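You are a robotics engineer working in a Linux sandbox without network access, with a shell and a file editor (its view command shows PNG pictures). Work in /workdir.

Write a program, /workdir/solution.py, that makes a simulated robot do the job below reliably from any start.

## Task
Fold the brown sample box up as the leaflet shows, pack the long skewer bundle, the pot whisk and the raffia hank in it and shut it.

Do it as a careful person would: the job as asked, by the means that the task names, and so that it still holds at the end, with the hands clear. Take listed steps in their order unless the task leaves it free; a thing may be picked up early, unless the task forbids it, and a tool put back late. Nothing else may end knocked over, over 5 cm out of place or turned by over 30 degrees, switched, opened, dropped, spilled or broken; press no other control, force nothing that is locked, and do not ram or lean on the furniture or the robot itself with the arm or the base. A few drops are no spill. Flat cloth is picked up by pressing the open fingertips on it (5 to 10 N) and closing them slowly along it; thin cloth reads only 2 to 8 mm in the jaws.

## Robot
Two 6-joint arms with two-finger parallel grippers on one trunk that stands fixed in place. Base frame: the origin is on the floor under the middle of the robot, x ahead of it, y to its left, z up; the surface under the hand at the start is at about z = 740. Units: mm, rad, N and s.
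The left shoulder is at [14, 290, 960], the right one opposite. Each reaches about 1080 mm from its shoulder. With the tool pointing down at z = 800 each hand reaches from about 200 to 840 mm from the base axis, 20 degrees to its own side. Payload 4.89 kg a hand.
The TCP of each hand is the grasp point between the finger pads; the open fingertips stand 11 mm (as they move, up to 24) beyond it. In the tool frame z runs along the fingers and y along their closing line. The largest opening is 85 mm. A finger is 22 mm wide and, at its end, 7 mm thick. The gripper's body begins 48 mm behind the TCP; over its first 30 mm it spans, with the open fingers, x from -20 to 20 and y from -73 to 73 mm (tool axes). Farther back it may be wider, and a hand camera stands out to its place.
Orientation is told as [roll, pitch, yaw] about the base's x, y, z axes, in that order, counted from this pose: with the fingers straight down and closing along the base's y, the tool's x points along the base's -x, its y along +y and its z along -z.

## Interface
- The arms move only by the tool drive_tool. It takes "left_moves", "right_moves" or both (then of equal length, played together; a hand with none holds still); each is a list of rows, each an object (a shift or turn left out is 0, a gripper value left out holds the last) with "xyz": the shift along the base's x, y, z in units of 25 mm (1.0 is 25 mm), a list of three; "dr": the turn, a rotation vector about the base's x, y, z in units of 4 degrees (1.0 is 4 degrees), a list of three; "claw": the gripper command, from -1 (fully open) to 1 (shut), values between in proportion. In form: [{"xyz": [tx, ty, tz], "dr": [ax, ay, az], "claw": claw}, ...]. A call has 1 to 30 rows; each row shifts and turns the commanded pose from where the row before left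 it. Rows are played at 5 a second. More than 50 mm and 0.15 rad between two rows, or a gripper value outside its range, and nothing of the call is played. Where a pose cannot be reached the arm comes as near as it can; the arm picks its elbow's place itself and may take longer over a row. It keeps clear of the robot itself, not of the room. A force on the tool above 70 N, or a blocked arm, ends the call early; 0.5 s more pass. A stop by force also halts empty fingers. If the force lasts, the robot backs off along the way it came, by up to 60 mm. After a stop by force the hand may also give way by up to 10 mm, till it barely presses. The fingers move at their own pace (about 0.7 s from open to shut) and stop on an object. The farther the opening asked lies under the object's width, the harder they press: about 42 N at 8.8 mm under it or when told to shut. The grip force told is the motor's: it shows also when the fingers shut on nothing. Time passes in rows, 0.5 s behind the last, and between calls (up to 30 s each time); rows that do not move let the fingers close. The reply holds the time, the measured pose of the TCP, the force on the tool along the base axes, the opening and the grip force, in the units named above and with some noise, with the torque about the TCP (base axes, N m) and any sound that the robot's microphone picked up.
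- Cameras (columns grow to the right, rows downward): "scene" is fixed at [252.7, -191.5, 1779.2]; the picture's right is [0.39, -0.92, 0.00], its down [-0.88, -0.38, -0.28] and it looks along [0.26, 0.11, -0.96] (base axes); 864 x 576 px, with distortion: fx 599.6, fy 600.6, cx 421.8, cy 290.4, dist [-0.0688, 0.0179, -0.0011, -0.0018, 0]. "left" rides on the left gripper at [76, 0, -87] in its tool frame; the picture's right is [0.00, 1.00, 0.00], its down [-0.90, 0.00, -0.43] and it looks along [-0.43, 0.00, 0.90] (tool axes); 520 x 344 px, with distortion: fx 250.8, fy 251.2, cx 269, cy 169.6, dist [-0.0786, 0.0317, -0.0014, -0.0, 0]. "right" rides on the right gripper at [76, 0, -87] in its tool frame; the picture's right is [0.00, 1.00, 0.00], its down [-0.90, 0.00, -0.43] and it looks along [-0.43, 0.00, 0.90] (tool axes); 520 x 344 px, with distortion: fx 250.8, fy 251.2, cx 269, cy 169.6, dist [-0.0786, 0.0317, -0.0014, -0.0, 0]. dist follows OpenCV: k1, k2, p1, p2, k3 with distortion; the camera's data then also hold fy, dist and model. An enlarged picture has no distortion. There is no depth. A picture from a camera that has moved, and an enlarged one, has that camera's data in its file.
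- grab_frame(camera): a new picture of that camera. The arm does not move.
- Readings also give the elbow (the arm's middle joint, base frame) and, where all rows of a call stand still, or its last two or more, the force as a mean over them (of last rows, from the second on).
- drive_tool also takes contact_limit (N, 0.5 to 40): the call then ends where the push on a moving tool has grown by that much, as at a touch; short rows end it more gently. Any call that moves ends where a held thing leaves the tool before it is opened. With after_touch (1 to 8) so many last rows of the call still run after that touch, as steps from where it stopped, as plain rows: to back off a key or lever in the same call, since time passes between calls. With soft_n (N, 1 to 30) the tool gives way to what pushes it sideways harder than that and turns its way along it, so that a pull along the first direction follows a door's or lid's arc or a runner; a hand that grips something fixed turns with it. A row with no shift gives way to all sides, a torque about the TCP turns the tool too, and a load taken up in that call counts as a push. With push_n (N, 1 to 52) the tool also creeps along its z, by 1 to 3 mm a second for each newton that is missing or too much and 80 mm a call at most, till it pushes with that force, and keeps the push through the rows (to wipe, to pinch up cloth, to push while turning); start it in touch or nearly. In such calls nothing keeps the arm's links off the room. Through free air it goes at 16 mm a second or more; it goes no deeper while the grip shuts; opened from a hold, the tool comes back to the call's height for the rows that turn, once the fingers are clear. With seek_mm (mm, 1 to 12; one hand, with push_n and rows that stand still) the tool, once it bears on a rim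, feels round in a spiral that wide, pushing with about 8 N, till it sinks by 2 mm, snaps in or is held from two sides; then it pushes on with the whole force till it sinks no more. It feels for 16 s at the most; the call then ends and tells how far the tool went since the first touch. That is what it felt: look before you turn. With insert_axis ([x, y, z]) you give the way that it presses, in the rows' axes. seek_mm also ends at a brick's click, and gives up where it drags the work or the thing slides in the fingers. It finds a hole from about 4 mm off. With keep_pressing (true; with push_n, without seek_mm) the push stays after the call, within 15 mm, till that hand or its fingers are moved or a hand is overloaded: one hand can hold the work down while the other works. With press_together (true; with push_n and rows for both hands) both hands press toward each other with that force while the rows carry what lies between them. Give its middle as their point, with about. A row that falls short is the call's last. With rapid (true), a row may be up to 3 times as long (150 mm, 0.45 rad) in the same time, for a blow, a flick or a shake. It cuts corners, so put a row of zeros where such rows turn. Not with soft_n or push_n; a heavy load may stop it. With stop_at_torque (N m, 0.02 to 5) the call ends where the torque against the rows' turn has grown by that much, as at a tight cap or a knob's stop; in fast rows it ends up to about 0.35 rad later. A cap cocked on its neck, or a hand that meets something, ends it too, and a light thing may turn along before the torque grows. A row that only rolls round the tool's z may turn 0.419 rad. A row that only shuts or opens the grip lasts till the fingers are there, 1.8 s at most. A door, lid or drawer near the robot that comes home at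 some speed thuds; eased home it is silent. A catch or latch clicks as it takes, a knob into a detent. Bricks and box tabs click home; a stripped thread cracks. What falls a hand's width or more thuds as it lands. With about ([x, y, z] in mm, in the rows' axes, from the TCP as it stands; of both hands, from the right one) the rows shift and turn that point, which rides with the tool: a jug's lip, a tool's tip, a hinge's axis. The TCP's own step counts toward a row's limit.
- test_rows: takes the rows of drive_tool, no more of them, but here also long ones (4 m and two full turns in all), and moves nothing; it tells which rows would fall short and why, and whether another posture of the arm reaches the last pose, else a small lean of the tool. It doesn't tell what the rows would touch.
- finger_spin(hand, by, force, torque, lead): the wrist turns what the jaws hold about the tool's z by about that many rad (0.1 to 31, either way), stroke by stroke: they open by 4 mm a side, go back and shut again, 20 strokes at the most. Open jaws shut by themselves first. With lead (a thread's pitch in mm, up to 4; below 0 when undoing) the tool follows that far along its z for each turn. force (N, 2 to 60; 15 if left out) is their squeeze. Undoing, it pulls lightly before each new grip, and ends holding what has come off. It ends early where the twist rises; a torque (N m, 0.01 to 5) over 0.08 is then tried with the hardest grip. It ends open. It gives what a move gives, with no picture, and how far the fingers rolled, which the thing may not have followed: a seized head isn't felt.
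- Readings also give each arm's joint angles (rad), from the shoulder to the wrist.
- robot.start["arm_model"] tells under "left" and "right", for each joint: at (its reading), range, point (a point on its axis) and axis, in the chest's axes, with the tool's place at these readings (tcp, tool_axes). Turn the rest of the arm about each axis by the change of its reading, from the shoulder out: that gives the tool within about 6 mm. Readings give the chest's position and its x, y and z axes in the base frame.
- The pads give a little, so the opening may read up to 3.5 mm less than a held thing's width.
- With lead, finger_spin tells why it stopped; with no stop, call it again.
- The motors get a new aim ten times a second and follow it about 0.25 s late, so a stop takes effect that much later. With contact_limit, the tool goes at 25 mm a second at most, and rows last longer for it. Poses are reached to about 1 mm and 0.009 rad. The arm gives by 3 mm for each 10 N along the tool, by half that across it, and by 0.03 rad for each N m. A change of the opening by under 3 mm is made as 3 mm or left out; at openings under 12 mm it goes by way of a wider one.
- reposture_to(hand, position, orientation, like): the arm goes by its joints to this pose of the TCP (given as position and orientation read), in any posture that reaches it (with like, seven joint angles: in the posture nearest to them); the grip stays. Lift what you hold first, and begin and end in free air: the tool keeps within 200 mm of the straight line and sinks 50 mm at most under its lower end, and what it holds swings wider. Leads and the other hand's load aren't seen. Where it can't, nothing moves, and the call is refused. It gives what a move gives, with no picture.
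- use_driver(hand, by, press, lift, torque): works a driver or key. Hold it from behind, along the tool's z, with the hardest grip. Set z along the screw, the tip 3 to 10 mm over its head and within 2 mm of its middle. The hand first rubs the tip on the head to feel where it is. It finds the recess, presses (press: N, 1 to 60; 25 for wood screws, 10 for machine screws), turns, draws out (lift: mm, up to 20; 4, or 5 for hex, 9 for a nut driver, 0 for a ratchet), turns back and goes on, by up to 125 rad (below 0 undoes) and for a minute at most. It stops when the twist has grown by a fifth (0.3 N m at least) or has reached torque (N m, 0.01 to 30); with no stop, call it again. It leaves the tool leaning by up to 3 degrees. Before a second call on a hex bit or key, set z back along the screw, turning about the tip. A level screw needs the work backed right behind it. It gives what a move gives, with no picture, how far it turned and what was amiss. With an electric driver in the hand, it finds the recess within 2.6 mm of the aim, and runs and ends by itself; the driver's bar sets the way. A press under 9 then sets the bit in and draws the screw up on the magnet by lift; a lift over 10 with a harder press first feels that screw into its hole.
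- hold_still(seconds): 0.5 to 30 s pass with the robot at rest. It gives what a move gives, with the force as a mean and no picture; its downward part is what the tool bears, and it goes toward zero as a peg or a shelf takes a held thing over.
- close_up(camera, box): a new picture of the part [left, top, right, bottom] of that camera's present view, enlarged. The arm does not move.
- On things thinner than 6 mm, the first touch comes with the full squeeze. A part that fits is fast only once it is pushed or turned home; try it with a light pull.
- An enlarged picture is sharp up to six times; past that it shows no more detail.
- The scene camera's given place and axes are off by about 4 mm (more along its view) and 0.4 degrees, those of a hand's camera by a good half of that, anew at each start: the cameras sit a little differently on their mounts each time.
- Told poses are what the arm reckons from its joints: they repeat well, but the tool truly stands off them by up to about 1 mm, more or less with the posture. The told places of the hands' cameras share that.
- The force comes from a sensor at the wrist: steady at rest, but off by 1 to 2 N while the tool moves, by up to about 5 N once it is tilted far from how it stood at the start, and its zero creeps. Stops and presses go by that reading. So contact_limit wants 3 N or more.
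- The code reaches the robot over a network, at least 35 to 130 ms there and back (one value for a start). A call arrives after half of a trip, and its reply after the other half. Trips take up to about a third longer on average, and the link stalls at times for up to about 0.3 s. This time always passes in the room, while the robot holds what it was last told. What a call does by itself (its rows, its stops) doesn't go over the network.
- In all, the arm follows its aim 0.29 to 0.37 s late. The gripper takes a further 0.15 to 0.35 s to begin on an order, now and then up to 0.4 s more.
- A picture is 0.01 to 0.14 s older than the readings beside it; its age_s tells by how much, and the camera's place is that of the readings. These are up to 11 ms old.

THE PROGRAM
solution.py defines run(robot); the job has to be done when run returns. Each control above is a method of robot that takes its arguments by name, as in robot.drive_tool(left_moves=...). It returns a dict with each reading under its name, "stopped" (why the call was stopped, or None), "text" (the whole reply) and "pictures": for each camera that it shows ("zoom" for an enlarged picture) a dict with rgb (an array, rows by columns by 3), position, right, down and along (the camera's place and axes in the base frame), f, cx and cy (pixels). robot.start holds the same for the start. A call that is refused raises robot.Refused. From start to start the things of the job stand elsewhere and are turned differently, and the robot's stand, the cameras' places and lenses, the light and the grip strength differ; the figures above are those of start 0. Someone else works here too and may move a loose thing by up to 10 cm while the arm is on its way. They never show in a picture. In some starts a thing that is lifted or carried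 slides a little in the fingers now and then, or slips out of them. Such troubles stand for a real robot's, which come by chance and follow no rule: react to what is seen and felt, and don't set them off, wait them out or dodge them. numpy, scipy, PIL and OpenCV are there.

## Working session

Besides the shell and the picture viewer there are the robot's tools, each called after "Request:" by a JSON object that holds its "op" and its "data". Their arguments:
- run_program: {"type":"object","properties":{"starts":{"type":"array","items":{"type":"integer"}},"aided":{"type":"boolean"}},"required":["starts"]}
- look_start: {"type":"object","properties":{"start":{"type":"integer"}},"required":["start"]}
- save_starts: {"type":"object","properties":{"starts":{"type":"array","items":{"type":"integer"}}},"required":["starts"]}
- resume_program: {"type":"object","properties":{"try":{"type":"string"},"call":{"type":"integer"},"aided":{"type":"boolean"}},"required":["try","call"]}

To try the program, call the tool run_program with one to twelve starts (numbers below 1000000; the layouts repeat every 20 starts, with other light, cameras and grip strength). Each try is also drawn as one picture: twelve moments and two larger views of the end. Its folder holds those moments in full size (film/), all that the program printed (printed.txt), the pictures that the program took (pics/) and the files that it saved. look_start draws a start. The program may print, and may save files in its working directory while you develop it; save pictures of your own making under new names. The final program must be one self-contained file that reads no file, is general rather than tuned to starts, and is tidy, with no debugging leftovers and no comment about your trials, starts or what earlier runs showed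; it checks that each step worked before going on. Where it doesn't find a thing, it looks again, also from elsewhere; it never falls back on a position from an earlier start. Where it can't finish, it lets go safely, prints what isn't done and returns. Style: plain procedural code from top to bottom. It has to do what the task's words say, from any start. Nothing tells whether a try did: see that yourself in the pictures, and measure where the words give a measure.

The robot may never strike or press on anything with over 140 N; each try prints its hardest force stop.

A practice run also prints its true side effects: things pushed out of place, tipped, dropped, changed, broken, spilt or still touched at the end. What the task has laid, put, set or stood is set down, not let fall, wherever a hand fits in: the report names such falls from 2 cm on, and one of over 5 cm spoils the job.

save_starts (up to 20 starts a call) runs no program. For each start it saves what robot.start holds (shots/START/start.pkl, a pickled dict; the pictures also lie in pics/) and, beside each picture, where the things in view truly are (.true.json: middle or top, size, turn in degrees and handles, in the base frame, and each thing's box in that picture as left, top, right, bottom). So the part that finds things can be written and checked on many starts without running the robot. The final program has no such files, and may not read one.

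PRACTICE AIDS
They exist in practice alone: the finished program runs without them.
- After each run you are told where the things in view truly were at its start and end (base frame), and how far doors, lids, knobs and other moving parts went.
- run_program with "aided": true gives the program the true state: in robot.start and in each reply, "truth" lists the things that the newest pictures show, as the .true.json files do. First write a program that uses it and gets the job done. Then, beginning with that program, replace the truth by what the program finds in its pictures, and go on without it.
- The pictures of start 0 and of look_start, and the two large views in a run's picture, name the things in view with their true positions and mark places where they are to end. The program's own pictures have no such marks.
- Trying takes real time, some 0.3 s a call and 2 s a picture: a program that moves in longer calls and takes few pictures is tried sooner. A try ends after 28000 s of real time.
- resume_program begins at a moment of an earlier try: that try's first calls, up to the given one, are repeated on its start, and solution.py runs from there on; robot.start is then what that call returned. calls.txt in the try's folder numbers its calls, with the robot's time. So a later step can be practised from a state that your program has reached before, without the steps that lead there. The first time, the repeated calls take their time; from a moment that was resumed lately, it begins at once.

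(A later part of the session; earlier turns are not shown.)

Request:
{"op": "run_program", "data": {"starts": [201,202,203,204,205,206,207,208,209,210]}}

```text
start 201: the program ran to its end; ended at 1013 s after 496 calls; force stops 0; side effects: none; picture: runs/055_start201/film.png
truly, at the start (base frame, mm): brown sample box middle [476.0, -7.0, 741.0], turned -102.0 degrees; long skewer bundle middle [530.0, -279.0, 755.0], turned -164.0 degrees; brown sample box inside top [478.0, -7.0, 743.0], turned -102.0 degrees; pot whisk middle [545.0, -337.0, 753.0], turned -164.0 degrees; raffia hank middle [564.0, -394.0, 753.0], turned -164.0 degrees; brown sample box back wall middle [563.0, -26.0, 741.0], turned to -0.0 degrees (shut 90.0, open 0.0); goods tray middle [547.0, -337.0, 746.0], turned -164.0 degrees; brown sample box lid middle [644.0, -43.0, 741.0], turned to 0.0 degrees (shut 90.0, open 0.0); brown sample box left back ear middle [589.0, 102.0, 741.0], turned to 0.0 degrees (shut 90.0, open 0.0); brown sample box left side middle [504.0, 121.0, 741.0], turned to 0.0 degrees (shut 90.0, open 0.0); brown sample box left lid wing middle [672.0, 74.0, 741.0], turned to 0.0 degrees (shut 90.0, open 0.0); brown sample box right back ear middle [534.0, -153.0, 741.0], turned to 0.0 degrees (shut 90.0, open 0.0); brown sample box front wall middle [390.0, 12.0, 741.0], turned to -0.0 degrees (shut 90.0, open 0.0); brown sample box lid flap middle [721.0, -60.0, 741.0], turned to 0.0 degrees (shut 90.0, open 0.0); brown sample box right lid wing middle [620.0, -162.0, 741.0], turned to 0.0 degrees (shut 90.0, open 0.0); brown sample box right side middle [449.0, -135.0, 741.0], turned to 0.0 degrees (shut 90.0, open 0.0)
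truly, at the end (base frame, mm): brown sample box middle [503.0, 206.0, 742.0], turned -18.0 degrees; long skewer bundle middle [530.0, -279.0, 755.0], turned -164.0 degrees; brown sample box inside top [503.0, 207.0, 743.0], turned -18.0 degrees; pot whisk middle [545.0, -337.0, 753.0], turned -164.0 degrees; raffia hank middle [564.0, -394.0, 753.0], turned -164.0 degrees
truly, parts that move: brown sample box back wall turns from 90 (shut) to 0 (open) degrees: -0 at the start, -0 to -0 on the way, -0 at the end; brown sample box lid turns from 90 (shut) to 0 (open) degrees: 0 at the start, 0 to 0 on the way, 0 at the end; brown sample box left back ear turns from 90 (shut) to 0 (open) degrees: 0 at the start, 0 to 0 on the way, -0 at the end; brown sample box left side turns from 90 (shut) to 0 (open) degrees: 0 at the start, 0 to 0 on the way, -0 at the end; brown sample box left lid wing turns from 90 (shut) to 0 (open) degrees: 0 at the start, 0 to 0 on the way, -0 at the end; brown sample box right back ear turns from 90 (shut) to 0 (open) degrees: 0 at the start, 0 to 0.1 on the way, 0 at the end; brown sample box front wall turns from 90 (shut) to 0 (open) degrees: -0 at the start, -0 to -0 on the way, 0 at the end; brown sample box lid flap turns from 90 (shut) to 0 (open) degrees: 0 at the start, 0 to 0 on the way, 0 at the end
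Could not lay the flat box square: the flat box cannot be laid square
Could not lay the flat box square: the flat box cannot be laid square
Could not lay the flat box square: the flat box cannot be laid square
Not done: lay the flat box square; fold up the far side; fold up the near side; turn in the front ears; fold and lock the front wall; turn in the back ears; fold the far wing; fold the near wing; fold the flap; raise the back wall; pack the goods; shut the lid.

start 202: the program ran to its end; ended at 776 s after 319 calls; force stops 0; side effects: none; picture: runs/055_start202/film.png
truly, at the start (base frame, mm): brown sample box middle [427.0, 82.0, 741.0], turned -92.0 degrees; long skewer bundle middle [542.0, -260.0, 755.0], turned 30.0 degrees; brown sample box inside top [428.0, 82.0, 743.0], turned -92.0 degrees; pot whisk middle [513.0, -207.0, 753.0], turned 30.0 degrees; raffia hank middle [482.0, -156.0, 753.0], turned 30.0 degrees; brown sample box lid flap middle [676.0, 74.0, 741.0], turned to 0.0 degrees (shut 90.0, open 0.0); brown sample box lid middle [598.0, 76.0, 741.0], turned to 0.0 degrees (shut 90.0, open 0.0); brown sample box left lid wing middle [605.0, 197.0, 741.0], turned to 0.0 degrees (shut 90.0, open 0.0); leaflet middle [866.0, 78.0, 873.0], turned -92.0 degrees; brown sample box back wall middle [515.0, 79.0, 741.0], turned to -0.0 degrees (shut 90.0, open 0.0); brown sample box right lid wing middle [596.0, -45.0, 741.0], turned to 0.0 degrees (shut 90.0, open 0.0); brown sample box left back ear middle [519.0, 210.0, 741.0], turned to 0.0 degrees (shut 90.0, open 0.0); brown sample box right back ear middle [510.0, -51.0, 741.0], turned to 0.0 degrees (shut 90.0, open 0.0); goods tray middle [512.0, -208.0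, 746.0], turned 30.0 degrees; napkin middle [795.0, -300.0, 767.0], its own corners [[794.0, -336.0, 740.0], [844.0, -298.0, 741.0], [762.0, -173.0, 749.0], [694.0, -282.0, 740.0]], 22% lying open; brown sample box left side middle [431.0, 213.0, 741.0], turned to 0.0 degrees (shut 90.0, open 0.0)
truly, at the end (base frame, mm): brown sample box middle [520.0, 151.0, 741.0], turned -3.0 degrees; brown sample box inside top [520.0, 152.0, 743.0], turned -3.0 degrees; brown sample box wall top middle [517.0, 85.0, 779.0], turned to 93.7 degrees (shut 90.0, open 0.0); brown sample box lid flap middle [517.0, 93.0, 768.0], turned to 86.8 degrees (shut 90.0, open 0.0); brown sample box front wall middle [517.0, 82.0, 761.0], turned to 89.2 degrees (shut 90.0, open 0.0); brown sample box back wall middle [523.0, 221.0, 761.0], turned to 86.5 degrees (shut 90.0, open 0.0); goods tray middle [512.0, -208.0, 746.0], turned 30.0 degrees; brown sample box lid middle [520.0, 158.0, 781.0], turned to 92.0 degrees (shut 90.0, open 0.0); brown sample box left lid wing middle [414.0, 160.0, 767.0], turned to 92.4 degrees (shut 90.0, open 0.0); brown sample box left side middle [409.0, 156.0, 761.0], turned to 90.9 degrees (shut 90.0, open 0.0); brown sample box right side middle [631.0, 146.0, 761.0], turned to 89.5 degrees (shut 90.0, open 0.0); pink t-shirt middle [817.0, 401.0, 772.0], its own corners (two of the hem, then the upper outer ends) [[896.0, 406.0, 741.0], [824.0, 397.0, 741.0], [768.0, 499.0, 741.0], [872.0, 324.0, 741.0]], the middle of its top edge [733.0, 423.0, 745.0], 21% lying open; leaflet middle [866.0, 78.0, 873.0], turned -92.0 degrees
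truly, parts that move: brown sample box lid flap turns from 90 (shut) to 0 (open) degrees: 0 at the start, 0 to 134.3 on the way, 86.8 at the end; brown sample box lid turns from 90 (shut) to 0 (open) degrees: 0 at the start, -0.1 to 92.7 on the way, 92 at the end; brown sample box left lid wing turns from 90 (shut) to 0 (open) degrees: 0 at the start, 0 to 161.6 on the way, 92.4 at the end; brown sample box back wall turns from 90 (shut) to 0 (open) degrees: -0 at the start, -0.1 to 90.8 on the way, 86.5 at the end; brown sample box right lid wing turns from 90 (shut) to 0 (open) degrees: 0 at the start, 0 to 163 on the way, 93.2 at the end; brown sample box left back ear turns from 90 (shut) to 0 (open) degrees: 0 at the start, -78.9 to 172 on the way, 89.3 at the end; brown sample box right back ear turns from 90 (shut) to 0 (open) degrees: 0 at the start, -78.3 to 172 on the way, 89.2 at the end; brown sample box left side turns from 90 (shut) to 0 (open) degrees: 0 at the start, 0 to 161.3 on the way, 90.9 at the end
The box is folded, packed and shut.

start 203: the program ran to its end; ended at 819 s after 332 calls; force stops 0; side effects: none; picture: runs/055_start203/film.png
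truly, at the start (base frame, mm): brown sample box middle [473.0, 103.0, 741.0], turned -116.0 degrees; long skewer bundle middle [494.0, -312.0, 755.0], turned -49.0 degrees; brown sample box inside top [474.0, 102.0, 743.0], turned -116.0 degrees; pot whisk middle [541.0, -274.0, 753.0], turned -49.0 degrees; raffia hank middle [585.0, -234.0, 753.0], turned -49.0 degrees; goods tray middle [540.0, -273.0, 746.0], turned -49.0 degrees; napkin middle [845.0, -300.0, 767.0], its own corners [[844.0, -337.0, 740.0], [894.0, -298.0, 741.0], [812.0, -174.0, 749.0], [744.0, -282.0, 740.0]], 22% lying open; brown sample box back wall middle [552.0, 65.0, 741.0], turned to -0.0 degrees (shut 90.0, open 0.0); brown sample box left back ear middle [608.0, 182.0, 741.0], turned to 0.0 degrees (shut 90.0, open 0.0); brown sample box left side middle [530.0, 221.0, 741.0], turned to 0.0 degrees (shut 90.0, open 0.0); brown sample box lid middle [627.0, 28.0, 741.0], turned to 0.0 degrees (shut 90.0, open 0.0); brown sample box left lid wing middle [682.0, 136.0, 741.0], turned to 0.0 degrees (shut 90.0, open 0.0); brown sample box front wall middle [393.0, 142.0, 741.0], turned to -0.0 degrees (shut 90.0, open 0.0); brown sample box left front ear middle [449.0, 259.0, 741.0], turned to 0.0 degrees (shut 90.0, open 0.0); brown sample box wall top middle [373.0, 151.0, 741.0], turned to -0.0 degrees (shut 90.0, open 0.0); brown sample box right back ear middle [495.0, -52.0, 741.0], turned to 0.0 degrees (shut 90.0, open 0.0)
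truly, at the end (base frame, mm): brown sample box middle [517.0, 193.0, 741.0], turned -2.0 degrees; brown sample box inside top [517.0, 195.0, 743.0], turned -2.0 degrees; brown sample box wall top middle [515.0, 127.0, 779.0], turned to 93.7 degrees (shut 90.0, open 0.0); brown sample box front wall middle [515.0, 124.0, 761.0], turned to 89.2 degrees (shut 90.0, open 0.0); brown sample box lid flap middle [515.0, 136.0, 764.0], turned to 85.5 degrees (shut 90.0, open 0.0); brown sample box inner wall middle [515.0, 131.0, 761.0], turned to 85.3 degrees (shut 90.0, open 0.0); brown sample box back wall middle [519.0, 264.0, 761.0], turned to 86.7 degrees (shut 90.0, open 0.0); brown sample box lid middle [517.0, 201.0, 779.0], turned to 93.7 degrees (shut 90.0, open 0.0); brown sample box left side middle [406.0, 197.0, 761.0], turned to 90.0 degrees (shut 90.0, open 0.0); brown sample box right side middle [628.0, 190.0, 761.0], turned to 91.2 degrees (shut 90.0, open 0.0); goods tray middle [540.0, -273.0, 746.0], turned -49.0 degrees; pink t-shirt middle [867.0, 401.0, 772.0], its own corners (two of the hem, then the upper outer ends) [[946.0, 405.0, 741.0], [874.0, 397.0, 741.0], [818.0, 499.0, 741.0], [922.0, 324.0, 741.0]], the middle of its top edge [783.0, 423.0, 745.0], 21% lying open
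truly, parts that move: brown sample box back wall turns from 90 (shut) to 0 (open) degrees: -0 at the start, -0.1 to 90.8 on the way, 86.7 at the end; brown sample box left back ear turns from 90 (shut) to 0 (open) degrees: 0 at the start, -78.9 to 172 on the way, 89.2 at the end; brown sample box left side turns from 90 (shut) to 0 (open) degrees: 0 at the start, 0 to 161.2 on the way, 90 at the end; brown sample box lid turns from 90 (shut) to 0 (open) degrees: 0 at the start, 0 to 93.7 on the way, 93.7 at the end; brown sample box left lid wing turns from 90 (shut) to 0 (open) degrees: 0 at the start, 0 to 162.2 on the way, 92.7 at the end; brown sample box front wall turns from 90 (shut) to 0 (open) degrees: -0 at the start, -0 to 90.9 on the way, 89.2 at the end; brown sample box left front ear turns from 90 (shut) to 0 (open) degrees: 0 at the start, -78.9 to 172 on the way, 89.5 at the end; brown sample box wall top turns from 90 (shut) to 0 (open) degrees: -0 at the start, -0 to 98.5 on the way, 93.7 at the end
The box is folded, packed and shut.

start 204: the program ran to its end; ended at 815 s after 333 calls; force stops 0; side effects: none; picture: runs/055_start204/film.png
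truly, at the start (base frame, mm): brown sample box middle [397.0, 58.0, 741.0], turned 159.0 degrees; long skewer bundle middle [495.0, -413.0, 755.0], turned 41.0 degrees; brown sample box inside top [397.0, 57.0, 743.0], turned 159.0 degrees; pot whisk middle [456.0, -367.0, 753.0], turned 41.0 degrees; raffia hank middle [416.0, -322.0, 753.0], turned 41.0 degrees; brown sample box left side middle [520.0, 12.0, 741.0], turned to 0.0 degrees (shut 90.0, open 0.0); goods tray middle [455.0, -368.0, 746.0], turned 41.0 degrees; leaflet middle [795.0, -19.0, 873.0], turned -91.0 degrees; brown sample box left back ear middle [489.0, -69.0, 741.0], turned to 0.0 degrees (shut 90.0, open 0.0); brown sample box left front ear middle [551.0, 96.0, 741.0], turned to 0.0 degrees (shut 90.0, open 0.0); napkin middle [745.0, -400.0, 767.0], its own corners [[744.0, -437.0, 740.0], [794.0, -398.0, 741.0], [712.0, -273.0, 749.0], [644.0, -382.0, 740.0]], 22% lying open; brown sample box left lid wing middle [450.0, -147.0, 741.0], turned to 0.0 degrees (shut 90.0, open 0.0); brown sample box front wall middle [428.0, 141.0, 741.0], turned to -0.0 degrees (shut 90.0, open 0.0); brown sample box back wall middle [366.0, -24.0, 741.0], turned to -0.0 degrees (shut 90.0, open 0.0); brown sample box wall top middle [436.0, 162.0, 741.0], turned to -0.0 degrees (shut 90.0, open 0.0); brown sample box inner wall middle [444.0, 182.0, 741.0], turned to 0.0 degrees (shut 90.0, open 0.0)
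truly, at the end (base frame, mm): brown sample box inside top [476.0, 131.0, 743.0], turned 1.0 degrees; brown sample box wall top middle [477.0, 63.0, 779.0], turned to 92.6 degrees (shut 90.0, open 0.0); brown sample box front wall middle [477.0, 60.0, 761.0], turned to 89.2 degrees (shut 90.0, open 0.0); brown sample box lid flap middle [477.0, 71.0, 766.0], turned to 86.2 degrees (shut 90.0, open 0.0); brown sample box inner wall middle [477.0, 67.0, 761.0], turned to 86.3 degrees (shut 90.0, open 0.0); brown sample box back wall middle [474.0, 199.0, 761.0], turned to 86.6 degrees (shut 90.0, open 0.0); brown sample box lid middle [476.0, 136.0, 780.0], turned to 92.8 degrees (shut 90.0, open 0.0); brown sample box left side middle [364.0, 126.0, 761.0], turned to 90.2 degrees (shut 90.0, open 0.0); brown sample box right side middle [587.0, 132.0, 761.0], turned to 90.0 degrees (shut 90.0, open 0.0); leaflet middle [795.0, -19.0, 873.0], turned -91.0 degrees; goods tray middle [455.0, -368.0, 746.0], turned 41.0 degrees; pink t-shirt middle [767.0, 301.0, 772.0], its own corners (two of the hem, then the upper outer ends) [[846.0, 306.0, 741.0], [774.0, 297.0, 741.0], [718.0, 399.0, 741.0], [822.0, 224.0, 741.0]], the middle of its top edge [683.0, 323.0, 745.0], 21% lying open
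truly, parts that move: brown sample box left side turns from 90 (shut) to 0 (open) degrees: 0 at the start, 0 to 161 on the way, 90.2 at the end; brown sample box left back ear turns from 90 (shut) to 0 (open) degrees: 0 at the start, -78.9 to 172 on the way, 89.2 at the end; brown sample box left front ear turns from 90 (shut) to 0 (open) degrees: 0 at the start, -78.9 to 172 on the way, 89.5 at the end; brown sample box left lid wing turns from 90 (shut) to 0 (open) degrees: 0 at the start, 0 to 161.5 on the way, 92.5 at the end; brown sample box front wall turns from 90 (shut) to 0 (open) degrees: -0 at the start, -0 to 90.7 on the way, 89.2 at the end; brown sample box back wall turns from 90 (shut) to 0 (open) degrees: -0 at the start, -0.1 to 90.8 on the way, 86.6 at the end; brown sample box wall top turns from 90 (shut) to 0 (open) degrees: -0 at the start, -0 to 98.2 on the way, 92.6 at the end; brown sample box inner wall turns from 90 (shut) to 0 (open) degrees: 0 at the start, 0 to 110.7 on the way, 86.3 at the end
The box is folded, packed and shut.

start 205: the program ran to its end; ended at 773 s after 322 calls; force stops 0; side effects: none; picture: runs/055_start205/film.png
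truly, at the start (base frame, mm): brown sample box middle [384.0, 174.0, 741.0], turned 4.0 degrees; long skewer bundle middle [452.0, -331.0, 755.0], turned -16.0 degrees; brown sample box inside top [384.0, 175.0, 743.0], turned 4.0 degrees; pot whisk middle [470.0, -274.0, 753.0], turned -16.0 degrees; raffia hank middle [486.0, -216.0, 753.0], turned -16.0 degrees; goods tray middle [469.0, -273.0, 746.0], turned -16.0 degrees; brown sample box right front ear middle [519.0, 93.0, 741.0], turned to 0.0 degrees (shut 90.0, open 0.0); brown sample box right side middle [514.0, 182.0, 741.0], turned to 0.0 degrees (shut 90.0, open 0.0); leaflet middle [767.0, 43.0, 873.0], turned -91.0 degrees; brown sample box front wall middle [389.0, 85.0, 741.0], turned to -0.0 degrees (shut 90.0, open 0.0); brown sample box wall top middle [391.0, 63.0, 741.0], turned to -0.0 degrees (shut 90.0, open 0.0); brown sample box right back ear middle [508.0, 269.0, 741.0], turned to 0.0 degrees (shut 90.0, open 0.0); brown sample box inner wall middle [392.0, 41.0, 741.0], turned to 0.0 degrees (shut 90.0, open 0.0); napkin middle [745.0, -300.0, 767.0], its own corners [[744.0, -337.0, 740.0], [794.0, -298.0, 741.0], [712.0, -174.0, 749.0], [644.0, -282.0, 740.0]], 22% lying open; brown sample box back wall middle [378.0, 262.0, 741.0], turned to -0.0 degrees (shut 90.0, open 0.0); brown sample box right lid wing middle [494.0, 355.0, 741.0], turned to 0.0 degrees (shut 90.0, open 0.0)
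truly, at the end (base frame, mm): brown sample box inside top [468.0, 211.0, 743.0], turned 0.0 degrees; brown sample box wall top middle [469.0, 143.0, 780.0], turned to 89.4 degrees (shut 90.0, open 0.0); brown sample box front wall middle [469.0, 140.0, 761.0], turned to 89.2 degrees (shut 90.0, open 0.0); brown sample box lid flap middle [469.0, 152.0, 766.0], turned to 86.2 degrees (shut 90.0, open 0.0); brown sample box inner wall middle [469.0, 147.0, 761.0], turned to 89.5 degrees (shut 90.0, open 0.0); brown sample box back wall middle [468.0, 280.0, 761.0], turned to 86.6 degrees (shut 90.0, open 0.0); brown sample box lid middle [468.0, 216.0, 780.0], turned to 92.8 degrees (shut 90.0, open 0.0); brown sample box left lid wing middle [362.0, 213.0, 766.0], turned to 93.6 degrees (shut 90.0, open 0.0); brown sample box left side middle [357.0, 208.0, 761.0], turned to 91.1 degrees (shut 90.0, open 0.0); leaflet middle [767.0, 43.0, 873.0], turned -91.0 degrees; brown sample box right side middle [580.0, 210.0, 761.0], turned to 89.7 degrees (shut 90.0, open 0.0); goods tray middle [469.0, -273.0, 746.0], turned -16.0 degrees; pink t-shirt middle [767.0, 401.0, 772.0], its own corners (two of the hem, then the upper outer ends) [[846.0, 405.0, 741.0], [774.0, 397.0, 741.0], [718.0, 499.0, 741.0], [822.0, 324.0, 741.0]], the middle of its top edge [683.0, 423.0, 745.0], 21% lying open
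truly, parts that move: brown sample box right front ear turns from 90 (shut) to 0 (open) degrees: 0 at the start, -78.5 to 172 on the way, 89.5 at the end; brown sample box right side turns from 90 (shut) to 0 (open) degrees: 0 at the start, 0 to 160.5 on the way, 89.7 at the end; brown sample box front wall turns from 90 (shut) to 0 (open) degrees: -0 at the start, -0 to 90.7 on the way, 89.2 at the end; brown sample box wall top turns from 90 (shut) to 0 (open) degrees: -0 at the start, -0 to 98.1 on the way, 89.4 at the end; brown sample box right back ear turns from 90 (shut) to 0 (open) degrees: 0 at the start, -78.5 to 172 on the way, 89.2 at the end; brown sample box inner wall turns from 90 (shut) to 0 (open) degrees: 0 at the start, 0 to 111.4 on the way, 89.5 at the end; brown sample box back wall turns from 90 (shut) to 0 (open) degrees: -0 at the start, -0.1 to 91 on the way, 86.6 at the end; brown sample box right lid wing turns from 90 (shut) to 0 (open) degrees: 0 at the start, 0 to 162.2 on the way, 92.2 at the end
The box is folded, packed and shut.

start 206: the program ran to its end; ended at 821 s after 337 calls; force stops 0; side effects: none; picture: runs/055_start206/film.png
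truly, at the start (base frame, mm): brown sample box middle [468.0, 125.0, 741.0], turned -96.0 degrees; long skewer bundle middle [491.0, -149.0, 755.0], turned 162.0 degrees; brown sample box inside top [470.0, 125.0, 743.0], turned -96.0 degrees; pot whisk middle [471.0, -206.0, 753.0], turned 162.0 degrees; raffia hank middle [454.0, -264.0, 753.0], turned 162.0 degrees; brown sample box left lid wing middle [653.0, 228.0, 741.0], turned to 0.0 degrees (shut 90.0, open 0.0); brown sample box left back ear middle [568.0, 246.0, 741.0], turned to 0.0 degrees (shut 90.0, open 0.0); brown sample box lid middle [639.0, 108.0, 741.0], turned to 0.0 degrees (shut 90.0, open 0.0); brown sample box back wall middle [556.0, 116.0, 741.0], turned to -0.0 degrees (shut 90.0, open 0.0); brown sample box lid flap middle [717.0, 101.0, 741.0], turned to 0.0 degrees (shut 90.0, open 0.0); brown sample box left side middle [481.0, 255.0, 741.0], turned to 0.0 degrees (shut 90.0, open 0.0); leaflet middle [891.0, 69.0, 873.0], turned -89.0 degrees; brown sample box right lid wing middle [629.0, -12.0, 741.0], turned to 0.0 degrees (shut 90.0, open 0.0); brown sample box left front ear middle [392.0, 263.0, 741.0], turned to 0.0 degrees (shut 90.0, open 0.0); goods tray middle [472.0, -206.0, 746.0], turned 162.0 degrees; brown sample box right back ear middle [542.0, -13.0, 741.0], turned to 0.0 degrees (shut 90.0, open 0.0)
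truly, at the end (base frame, mm): brown sample box middle [516.0, 136.0, 741.0], turned -2.0 degrees; brown sample box inside top [516.0, 138.0, 743.0], turned -2.0 degrees; brown sample box wall top middle [513.0, 70.0, 779.0], turned to 91.1 degrees (shut 90.0, open 0.0); brown sample box front wall middle [513.0, 67.0, 761.0], turned to 89.2 degrees (shut 90.0, open 0.0); brown sample box lid flap middle [513.0, 78.0, 764.0], turned to 85.7 degrees (shut 90.0, open 0.0); brown sample box inner wall middle [513.0, 74.0, 761.0], turned to 87.9 degrees (shut 90.0, open 0.0); goods tray middle [472.0, -206.0, 746.0], turned 162.0 degrees; brown sample box back wall middle [518.0, 206.0, 761.0], turned to 86.7 degrees (shut 90.0, open 0.0); brown sample box lid middle [516.0, 143.0, 779.0], turned to 93.4 degrees (shut 90.0, open 0.0); brown sample box left lid wing middle [410.0, 145.0, 765.0], turned to 94.2 degrees (shut 90.0, open 0.0); brown sample box left side middle [404.0, 140.0, 761.0], turned to 89.8 degrees (shut 90.0, open 0.0); brown sample box right side middle [627.0, 132.0, 761.0], turned to 91.0 degrees (shut 90.0, open 0.0); pink t-shirt middle [867.0, 401.0, 772.0], its own corners (two of the hem, then the upper outer ends) [[946.0, 405.0, 741.0], [874.0, 397.0, 741.0], [818.0, 499.0, 741.0], [922.0, 324.0, 741.0]], the middle of its top edge [783.0, 423.0, 745.0], 21% lying open
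truly, parts that move: brown sample box left lid wing turns from 90 (shut) to 0 (open) degrees: 0 at the start, 0 to 164.5 on the way, 94.2 at the end; brown sample box left back ear turns from 90 (shut) to 0 (open) degrees: 0 at the start, -78.9 to 172 on the way, 89.2 at the end; brown sample box lid turns from 90 (shut) to 0 (open) degrees: 0 at the start, 0 to 93.4 on the way, 93.4 at the end; brown sample box back wall turns from 90 (shut) to 0 (open) degrees: -0 at the start, -0.1 to 90.8 on the way, 86.7 at the end; brown sample box lid flap turns from 90 (shut) to 0 (open) degrees: 0 at the start, 0 to 126.6 on the way, 85.7 at the end; brown sample box left side turns from 90 (shut) to 0 (open) degrees: 0 at the start, 0 to 161.3 on the way, 89.8 at the end; brown sample box right lid wing turns from 90 (shut) to 0 (open) degrees: 0 at the start, 0 to 166.6 on the way, 95.6 at the end; brown sample box left front ear turns from 90 (shut) to 0 (open) degrees: 0 at the start, -78.9 to 172 on the way, 89.5 at the end
The box is folded, packed and shut.

start 207: the program ran to its end; ended at 902 s after 367 calls; force stops 0; side effects: none; picture: runs/055_start207/film.png
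truly, at the start (base frame, mm): brown sample box middle [512.0, 115.0, 741.0], turned -91.0 degrees; long skewer bundle middle [465.0, -303.0, 755.0], turned -83.0 degrees; brown sample box inside top [514.0, 115.0, 743.0], turned -91.0 degrees; pot whisk middle [525.0, -297.0, 753.0], turned -83.0 degrees; raffia hank middle [584.0, -289.0, 753.0], turned -83.0 degrees; brown sample box left back ear middle [601.0, 245.0, 741.0], turned to 0.0 degrees (shut 90.0, open 0.0); brown sample box left side middle [513.0, 246.0, 741.0], turned to 0.0 degrees (shut 90.0, open 0.0); brown sample box back wall middle [600.0, 114.0, 741.0], turned to -0.0 degrees (shut 90.0, open 0.0); brown sample box left lid wing middle [687.0, 235.0, 741.0], turned to 0.0 degrees (shut 90.0, open 0.0); goods tray middle [524.0, -296.0, 746.0], turned -83.0 degrees; brown sample box lid middle [683.0, 114.0, 741.0], turned to 0.0 degrees (shut 90.0, open 0.0); brown sample box left front ear middle [424.0, 246.0, 741.0], turned to 0.0 degrees (shut 90.0, open 0.0); brown sample box front wall middle [424.0, 116.0, 741.0], turned to -0.0 degrees (shut 90.0, open 0.0); brown sample box wall top middle [402.0, 116.0, 741.0], turned to -0.0 degrees (shut 90.0, open 0.0); brown sample box inner wall middle [380.0, 116.0, 741.0], turned to 0.0 degrees (shut 90.0, open 0.0); brown sample box lid flap middle [762.0, 113.0, 741.0], turned to 0.0 degrees (shut 90.0, open 0.0)
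truly, at the end (base frame, mm): brown sample box middle [519.0, 151.0, 741.0], turned -2.0 degrees; brown sample box inside top [519.0, 153.0, 743.0], turned -2.0 degrees; brown sample box wall top middle [516.0, 85.0, 779.0], turned to 92.6 degrees (shut 90.0, open 0.0); brown sample box front wall middle [516.0, 82.0, 761.0], turned to 89.2 degrees (shut 90.0, open 0.0); brown sample box lid flap middle [516.0, 93.0, 766.0], turned to 86.3 degrees (shut 90.0, open 0.0); brown sample box back wall middle [522.0, 221.0, 761.0], turned to 86.6 degrees (shut 90.0, open 0.0); brown sample box inner wall middle [516.0, 89.0, 761.0], turned to 86.4 degrees (shut 90.0, open 0.0); brown sample box lid middle [519.0, 158.0, 780.0], turned to 92.7 degrees (shut 90.0, open 0.0); brown sample box left lid wing middle [415.0, 160.0, 766.0], turned to 101.0 degrees (shut 90.0, open 0.0); brown sample box left side middle [408.0, 156.0, 761.0], turned to 91.6 degrees (shut 90.0, open 0.0); goods tray middle [524.0, -296.0, 746.0], turned -83.0 degrees; brown sample box right side middle [630.0, 146.0, 761.0], turned to 91.3 degrees (shut 90.0, open 0.0); pink t-shirt middle [867.0, 351.0, 772.0], its own corners (two of the hem, then the upper outer ends) [[946.0, 356.0, 741.0], [874.0, 347.0, 741.0], [818.0, 449.0, 741.0], [922.0, 274.0, 741.0]], the middle of its top edge [783.0, 373.0, 745.0], 21% lying open; leaflet middle [884.0, 5.0, 873.0], turned -90.0 degrees
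truly, parts that move: brown sample box left back ear turns from 90 (shut) to 0 (open) degrees: 0 at the start, -78.9 to 172 on the way, 89.3 at the end; brown sample box left side turns from 90 (shut) to 0 (open) degrees: 0 at the start, 0 to 161.3 on the way, 91.6 at the end; brown sample box back wall turns from 90 (shut) to 0 (open) degrees: -0 at the start, -0.1 to 90.8 on the way, 86.6 at the end; brown sample box left lid wing turns from 90 (shut) to 0 (open) degrees: 0 at the start, 0 to 172 on the way, 101 at the end; brown sample box lid turns from 90 (shut) to 0 (open) degrees: 0 at the start, -0.1 to 93.1 on the way, 92.7 at the end; brown sample box left front ear turns from 90 (shut) to 0 (open) degrees: 0 at the start, -78.9 to 172 on the way, 89.5 at the end; brown sample box front wall turns from 90 (shut) to 0 (open) degrees: -0 at the start, -0 to 91 on the way, 89.2 at the end; brown sample box wall top turns from 90 (shut) to 0 (open) degrees: -0 at the start, -0 to 99.1 on the way, 92.6 at the end
The box is folded, packed and shut.

start 208: the program ran to its end; ended at 805 s after 325 calls; force stops 0; side effects: none; picture: runs/055_start208/film.png
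truly, at the start (base frame, mm): brown sample box middle [482.0, 160.0, 741.0], turned 54.0 degrees; long skewer bundle middle [639.0, -193.0, 755.0], turned 96.0 degrees; brown sample box inside top [480.0, 161.0, 743.0], turned 54.0 degrees; pot whisk middle [579.0, -197.0, 753.0], turned 96.0 degrees; raffia hank middle [519.0, -205.0, 753.0], turned 96.0 degrees; goods tray middle [579.0, -199.0, 746.0], turned 96.0 degrees; brown sample box right front ear middle [630.0, 214.0, 741.0], turned to -0.0 degrees (shut 90.0, open 0.0); brown sample box right side middle [557.0, 266.0, 741.0], turned to 0.0 degrees (shut 90.0, open 0.0); brown sample box front wall middle [553.0, 108.0, 741.0], turned to -0.0 degrees (shut 90.0, open 0.0); brown sample box wall top middle [572.0, 95.0, 741.0], turned to -0.0 degrees (shut 90.0, open 0.0); brown sample box inner wall middle [589.0, 83.0, 741.0], turned to -0.0 degrees (shut 90.0, open 0.0); brown sample box right back ear middle [486.0, 317.0, 741.0], turned to 0.0 degrees (shut 90.0, open 0.0); brown sample box back wall middle [410.0, 211.0, 741.0], turned to -0.0 degrees (shut 90.0, open 0.0); napkin middle [845.0, -350.0, 767.0], its own corners [[844.0, -386.0, 740.0], [894.0, -348.0, 741.0], [812.0, -223.0, 749.0], [744.0, -332.0, 740.0]], 22% lying open; brown sample box right lid wing middle [410.0, 359.0, 741.0], turned to 0.0 degrees (shut 90.0, open 0.0); brown sample box left front ear middle [478.0, 2.0, 741.0], turned to 0.0 degrees (shut 90.0, open 0.0)
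truly, at the end (base frame, mm): brown sample box middle [523.0, 146.0, 741.0], turned 0.0 degrees; brown sample box inside top [523.0, 147.0, 743.0], turned 0.0 degrees; brown sample box wall top middle [523.0, 80.0, 779.0], turned to 92.0 degrees (shut 90.0, open 0.0); brown sample box lid flap middle [523.0, 88.0, 768.0], turned to 86.9 degrees (shut 90.0, open 0.0); brown sample box front wall middle [523.0, 76.0, 761.0], turned to 89.2 degrees (shut 90.0, open 0.0); brown sample box back wall middle [523.0, 216.0, 761.0], turned to 86.5 degrees (shut 90.0, open 0.0); goods tray middle [579.0, -199.0, 746.0], turned 96.0 degrees; brown sample box lid middle [523.0, 153.0, 781.0], turned to 91.8 degrees (shut 90.0, open 0.0); brown sample box left lid wing middle [417.0, 149.0, 767.0], turned to 94.4 degrees (shut 90.0, open 0.0); brown sample box left side middle [412.0, 145.0, 761.0], turned to 90.3 degrees (shut 90.0, open 0.0); brown sample box right side middle [634.0, 146.0, 761.0], turned to 90.4 degrees (shut 90.0, open 0.0); pink t-shirt middle [867.0, 351.0, 772.0], its own corners (two of the hem, then the upper outer ends) [[946.0, 356.0, 741.0], [874.0, 347.0, 741.0], [818.0, 449.0, 741.0], [922.0, 274.0, 741.0]], the middle of its top edge [783.0, 373.0, 745.0], 21% lying open; leaflet middle [901.0, 34.0, 873.0], turned -89.0 degrees
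truly, parts that move: brown sample box right front ear turns from 90 (shut) to 0 (open) degrees: -0 at the start, -78.9 to 172 on the way, 89.5 at the end; brown sample box right side turns from 90 (shut) to 0 (open) degrees: 0 at the start, 0 to 160.6 on the way, 90.4 at the end; brown sample box front wall turns from 90 (shut) to 0 (open) degrees: -0 at the start, -0 to 91 on the way, 89.2 at the end; brown sample box wall top turns from 90 (shut) to 0 (open) degrees: -0 at the start, -0 to 98.2 on the way, 92 at the end; brown sample box inner wall turns from 90 (shut) to 0 (open) degrees: -0 at the start, -1.8 to 110.9 on the way, 86.9 at the end; brown sample box right back ear turns from 90 (shut) to 0 (open) degrees: 0 at the start, -78.8 to 172 on the way, 89.2 at the end; brown sample box back wall turns from 90 (shut) to 0 (open) degrees: -0 at the start, -0.1 to 90.8 on the way, 86.5 at the end; brown sample box right lid wing turns from 90 (shut) to 0 (open) degrees: 0 at the start, 0 to 164.4 on the way, 94.2 at the end
The box is folded, packed and shut.

start 209: the program ran to its end; ended at 817 s after 330 calls; force stops 0; side effects: none; picture: runs/055_start209/film.png
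truly, at the start (base frame, mm): brown sample box middle [469.0, 63.0, 741.0], turned -160.0 degrees; long skewer bundle middle [558.0, -319.0, 755.0], turned 93.0 degrees; brown sample box inside top [470.0, 62.0, 743.0], turned -160.0 degrees; pot whisk middle [498.0, -321.0, 753.0], turned 93.0 degrees; raffia hank middle [438.0, -325.0, 753.0], turned 93.0 degrees; goods tray middle [498.0, -322.0, 746.0], turned 93.0 degrees; brown sample box left side middle [592.0, 107.0, 741.0], turned to 0.0 degrees (shut 90.0, open 0.0); brown sample box left front ear middle [562.0, 191.0, 741.0], turned to 0.0 degrees (shut 90.0, open 0.0); brown sample box left back ear middle [621.0, 25.0, 741.0], turned to 0.0 degrees (shut 90.0, open 0.0); brown sample box front wall middle [439.0, 146.0, 741.0], turned to -0.0 degrees (shut 90.0, open 0.0); napkin middle [795.0, -350.0, 767.0], its own corners [[794.0, -386.0, 740.0], [844.0, -348.0, 741.0], [762.0, -223.0, 749.0], [694.0, -332.0, 740.0]], 22% lying open; brown sample box wall top middle [432.0, 168.0, 741.0], turned to -0.0 degrees (shut 90.0, open 0.0); brown sample box back wall middle [499.0, -20.0, 741.0], turned to -0.0 degrees (shut 90.0, open 0.0); brown sample box inner wall middle [424.0, 188.0, 741.0], turned to 0.0 degrees (shut 90.0, open 0.0); brown sample box left lid wing middle [641.0, -60.0, 741.0], turned to 0.0 degrees (shut 90.0, open 0.0); brown sample box lid middle [527.0, -98.0, 741.0], turned to 0.0 degrees (shut 90.0, open 0.0)
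truly, at the end (base frame, mm): brown sample box inside top [519.0, 152.0, 743.0], turned -1.0 degrees; brown sample box wall top middle [518.0, 84.0, 780.0], turned to 89.4 degrees (shut 90.0, open 0.0); brown sample box front wall middle [518.0, 81.0, 761.0], turned to 89.2 degrees (shut 90.0, open 0.0); brown sample box lid flap middle [518.0, 92.0, 766.0], turned to 86.2 degrees (shut 90.0, open 0.0); brown sample box inner wall middle [518.0, 88.0, 761.0], turned to 89.5 degrees (shut 90.0, open 0.0); brown sample box back wall middle [521.0, 220.0, 761.0], turned to 86.6 degrees (shut 90.0, open 0.0); brown sample box lid middle [520.0, 157.0, 780.0], turned to 92.8 degrees (shut 90.0, open 0.0); brown sample box left lid wing middle [413.0, 157.0, 766.0], turned to 93.4 degrees (shut 90.0, open 0.0); brown sample box left side middle [408.0, 152.0, 761.0], turned to 90.1 degrees (shut 90.0, open 0.0); brown sample box right side middle [631.0, 148.0, 761.0], turned to 90.1 degrees (shut 90.0, open 0.0); goods tray middle [498.0, -322.0, 746.0], turned 93.0 degrees; pink t-shirt middle [817.0, 351.0, 772.0], its own corners (two of the hem, then the upper outer ends) [[896.0, 356.0, 741.0], [824.0, 347.0, 741.0], [768.0, 449.0, 741.0], [872.0, 274.0, 741.0]], the middle of its top edge [733.0, 373.0, 745.0], 21% lying open; leaflet middle [855.0, 16.0, 873.0], turned -92.0 degrees
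truly, parts that move: brown sample box left side turns from 90 (shut) to 0 (open) degrees: 0 at the start, 0 to 161.2 on the way, 90.1 at the end; brown sample box left front ear turns from 90 (shut) to 0 (open) degrees: 0 at the start, -78.9 to 172 on the way, 89.5 at the end; brown sample box left back ear turns from 90 (shut) to 0 (open) degrees: 0 at the start, -78.9 to 172 on the way, 89.2 at the end; brown sample box front wall turns from 90 (shut) to 0 (open) degrees: -0 at the start, -0 to 90.7 on the way, 89.2 at the end; brown sample box wall top turns from 90 (shut) to 0 (open) degrees: -0 at the start, -0 to 98.4 on the way, 89.4 at the end; brown sample box back wall turns from 90 (shut) to 0 (open) degrees: -0 at the start, -0.1 to 90.8 on the way, 86.6 at the end; brown sample box inner wall turns from 90 (shut) to 0 (open) degrees: 0 at the start, 0 to 108.9 on the way, 89.5 at the end; brown sample box left lid wing turns from 90 (shut) to 0 (open) degrees: 0 at the start, 0 to 163.1 on the way, 93.4 at the end
The box is folded, packed and shut.

start 210: the program ran to its end; ended at 799 s after 323 calls; force stops 0; side effects: none; picture: runs/055_start210/film.png
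truly, at the start (base frame, mm): brown sample box middle [461.0, 192.0, 741.0], turned -37.0 degrees; long skewer bundle middle [458.0, -200.0, 755.0], turned -112.0 degrees; brown sample box inside top [462.0, 194.0, 743.0], turned -37.0 degrees; pot whisk middle [513.0, -223.0, 753.0], turned -112.0 degrees; raffia hank middle [569.0, -244.0, 753.0], turned -112.0 degrees; brown sample box right back ear middle [618.0, 184.0, 741.0], turned to 0.0 degrees (shut 90.0, open 0.0); brown sample box right side middle [565.0, 114.0, 741.0], turned to 0.0 degrees (shut 90.0, open 0.0); brown sample box right lid wing middle [662.0, 259.0, 741.0], turned to 0.0 degrees (shut 90.0, open 0.0); brown sample box back wall middle [514.0, 263.0, 741.0], turned to -0.0 degrees (shut 90.0, open 0.0); leaflet middle [873.0, 84.0, 873.0], turned -92.0 degrees; brown sample box lid middle [564.0, 329.0, 741.0], turned to 0.0 degrees (shut 90.0, open 0.0); brown sample box right front ear middle [512.0, 43.0, 741.0], turned to 0.0 degrees (shut 90.0, open 0.0); napkin middle [795.0, -300.0, 767.0], its own corners [[794.0, -336.0, 740.0], [844.0, -298.0, 741.0], [762.0, -173.0, 749.0], [694.0, -282.0, 740.0]], 22% lying open; brown sample box lid flap middle [611.0, 392.0, 741.0], turned to 0.0 degrees (shut 90.0, open 0.0); brown sample box front wall middle [408.0, 122.0, 741.0], turned to -0.0 degrees (shut 90.0, open 0.0); brown sample box wall top middle [395.0, 104.0, 741.0], turned to -0.0 degrees (shut 90.0, open 0.0)
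truly, at the end (base frame, mm): brown sample box inside top [521.0, 154.0, 743.0], turned -1.0 degrees; brown sample box wall top middle [520.0, 86.0, 779.0], turned to 92.0 degrees (shut 90.0, open 0.0); brown sample box front wall middle [520.0, 83.0, 761.0], turned to 89.2 degrees (shut 90.0, open 0.0); brown sample box lid flap middle [520.0, 95.0, 765.0], turned to 86.0 degrees (shut 90.0, open 0.0); brown sample box inner wall middle [520.0, 90.0, 761.0], turned to 86.9 degrees (shut 90.0, open 0.0); brown sample box back wall middle [523.0, 223.0, 761.0], turned to 86.6 degrees (shut 90.0, open 0.0); goods tray middle [514.0, -222.0, 746.0], turned -112.0 degrees; brown sample box lid middle [522.0, 160.0, 780.0], turned to 93.0 degrees (shut 90.0, open 0.0); brown sample box left lid wing middle [416.0, 160.0, 766.0], turned to 93.8 degrees (shut 90.0, open 0.0); brown sample box left side middle [410.0, 155.0, 761.0], turned to 91.3 degrees (shut 90.0, open 0.0); brown sample box right side middle [633.0, 150.0, 761.0], turned to 90.1 degrees (shut 90.0, open 0.0); pink t-shirt middle [817.0, 401.0, 772.0], its own corners (two of the hem, then the upper outer ends) [[896.0, 406.0, 741.0], [824.0, 397.0, 741.0], [768.0, 499.0, 741.0], [872.0, 324.0, 741.0]], the middle of its top edge [733.0, 423.0, 745.0], 21% lying open; leaflet middle [873.0, 84.0, 873.0], turned -92.0 degrees
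truly, parts that move: brown sample box right back ear turns from 90 (shut) to 0 (open) degrees: 0 at the start, -78.1 to 172 on the way, 89.3 at the end; brown sample box right side turns from 90 (shut) to 0 (open) degrees: 0 at the start, 0 to 160.4 on the way, 90.1 at the end; brown sample box right lid wing turns from 90 (shut) to 0 (open) degrees: 0 at the start, 0 to 160.2 on the way, 91.8 at the end; brown sample box back wall turns from 90 (shut) to 0 (open) degrees: -0 at the start, -0.1 to 90.8 on the way, 86.6 at the end; brown sample box lid turns from 90 (shut) to 0 (open) degrees: 0 at the start, -0.4 to 93.2 on the way, 93 at the end; brown sample box right front ear turns from 90 (shut) to 0 (open) degrees: 0 at the start, -78.2 to 172 on the way, 89.5 at the end; brown sample box lid flap turns from 90 (shut) to 0 (open) degrees: 0 at the start, 0 to 129.8 on the way, 86 at the end; brown sample box front wall turns from 90 (shut) to 0 (open) degrees: -0 at the start, -0 to 91.7 on the way, 89.2 at the end
The box is folded, packed and shut.
```

View /workdir/runs/055_start201/film.png

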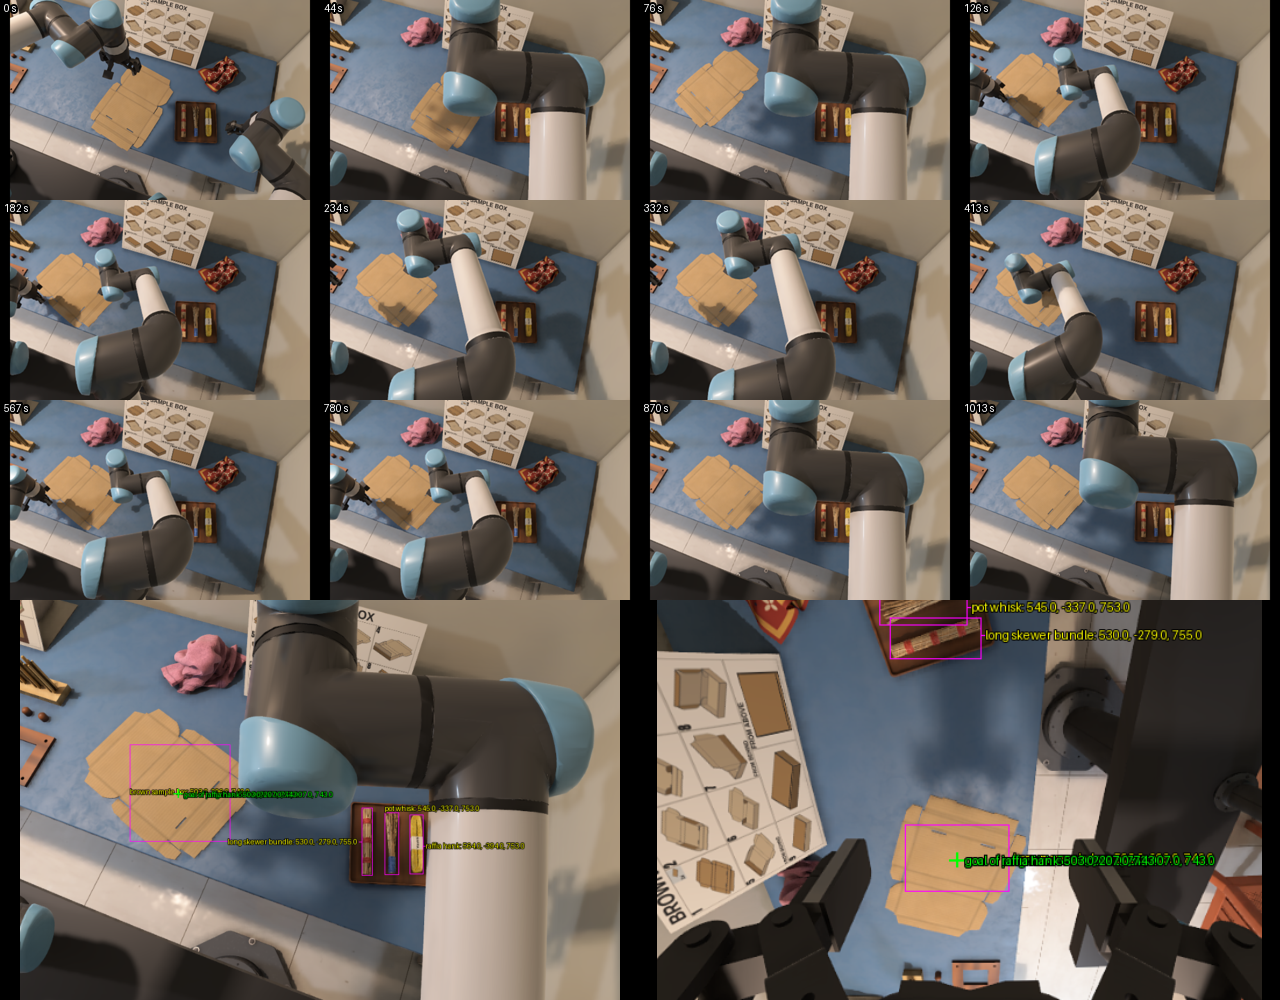

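```bash
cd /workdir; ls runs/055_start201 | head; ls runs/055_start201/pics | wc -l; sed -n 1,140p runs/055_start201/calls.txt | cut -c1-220
```

```text
calls.txt
film
film.png
pics
printed.txt
solution.py
370
1 3.6 s drive_tool
2 3.7 s grab_frame
3 3.9 s grab_frame
4 7.5 s drive_tool
5 7.6 s grab_frame
6 11.3 s drive_tool
7 11.4 s grab_frame
8 17.0 s drive_tool
9 20.6 s drive_tool
10 20.7 s grab_frame
11 24.3 s drive_tool
12 24.4 s grab_frame
13 30.0 s drive_tool
14 36.7 s drive_tool
15 40.1 s drive_tool
16 43.9 s drive_tool
17 47.7 s drive_tool
18 51.1 s drive_tool
19 54.9 s drive_tool
20 58.3 s drive_tool
21 60.6 s drive_tool
22 67.4 s drive_tool
23 69.8 s drive_tool
24 71.4 s drive_tool
25 75.6 s drive_tool
26 75.7 s grab_frame
27 75.9 s grab_frame
28 79.5 s drive_tool
29 79.7 s grab_frame
30 79.8 s grab_frame
31 82.6 s drive_tool
32 84.5 s drive_tool
33 91.3 s drive_tool
34 95.7 s drive_tool
35 97.7 s drive_tool
36 101.3 s drive_tool
37 101.4 s grab_frame
38 101.6 s grab_frame
39 107.3 s drive_tool
40 107.4 s grab_frame
41 107.6 s grab_frame
42 110.8 s drive_tool
43 112.7 s drive_tool
44 119.5 s drive_tool
45 125.9 s drive_tool
46 127.9 s drive_tool
47 131.9 s drive_tool
48 132.0 s grab_frame
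49 132.2 s grab_frame
50 136.8 s drive_tool
51 136.9 s grab_frame
52 137.1 s grab_frame
53 140.3 s drive_tool
54 142.3 s drive_tool
55 145.0 s drive_tool
56 147.0 s drive_tool
57 151.0 s drive_tool
58 152.6 s drive_tool
59 152.7 s grab_frame
60 152.9 s grab_frame
61 157.4 s drive_tool
62 157.5 s grab_frame
63 157.7 s grab_frame
64 160.6 s drive_tool
65 162.7 s drive_tool
66 165.5 s drive_tool
67 167.4 s drive_tool
68 171.4 s drive_tool
69 171.6 s grab_frame
70 171.7 s grab_frame
71 176.3 s drive_tool
72 176.5 s grab_frame
73 176.6 s grab_frame
74 179.7 s drive_tool
75 181.7 s drive_tool
76 184.5 s drive_tool
77 186.5 s drive_tool
78 190.5 s drive_tool
79 190.6 s grab_frame
80 190.7 s grab_frame
81 195.3 s drive_tool
82 196.9 s drive_tool
83 197.1 s grab_frame
84 197.2 s grab_frame
85 200.2 s drive_tool
86 202.1 s drive_tool
87 204.9 s drive_tool
88 206.9 s drive_tool
89 210.9 s drive_tool
90 211.0 s grab_frame
91 211.2 s grab_frame
92 215.6 s drive_tool
93 215.7 s grab_frame
94 215.9 s grab_frame
95 218.9 s drive_tool
96 220.9 s drive_tool
97 223.7 s drive_tool
98 225.7 s drive_tool
99 229.6 s drive_tool
100 229.8 s grab_frame
101 230.0 s grab_frame
102 234.5 s drive_tool
103 234.6 s grab_frame
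104 234.8 s grab_frame
105 237.7 s drive_tool
106 239.7 s drive_tool
107 242.5 s drive_tool
108 244.4 s drive_tool
109 248.4 s drive_tool
110 250.0 s drive_tool
111 250.1 s grab_frame
112 250.3 s grab_frame
113 254.8 s drive_tool
114 254.9 s grab_frame
115 255.1 s grab_frame
116 258.1 s drive_tool
117 260.1 s drive_tool
118 262.9 s drive_tool
119 264.9 s drive_tool
120 268.9 s drive_tool
121 269.0 s grab_frame
122 269.1 s grab_frame
123 273.8 s drive_tool
124 275.4 s drive_tool
125 275.5 s grab_frame
126 275.7 s grab_frame
127 278.6 s drive_tool
128 280.6 s drive_tool
129 283.4 s drive_tool
130 285.4 s drive_tool
131 289.4 s drive_tool
132 289.5 s grab_frame
133 289.6 s grab_frame
134 294.5 s drive_tool
135 294.7 s grab_frame
136 294.8 s grab_frame
137 297.9 s drive_tool
138 299.9 s drive_tool
139 302.7 s drive_tool
140 304.7 s drive_tool
```

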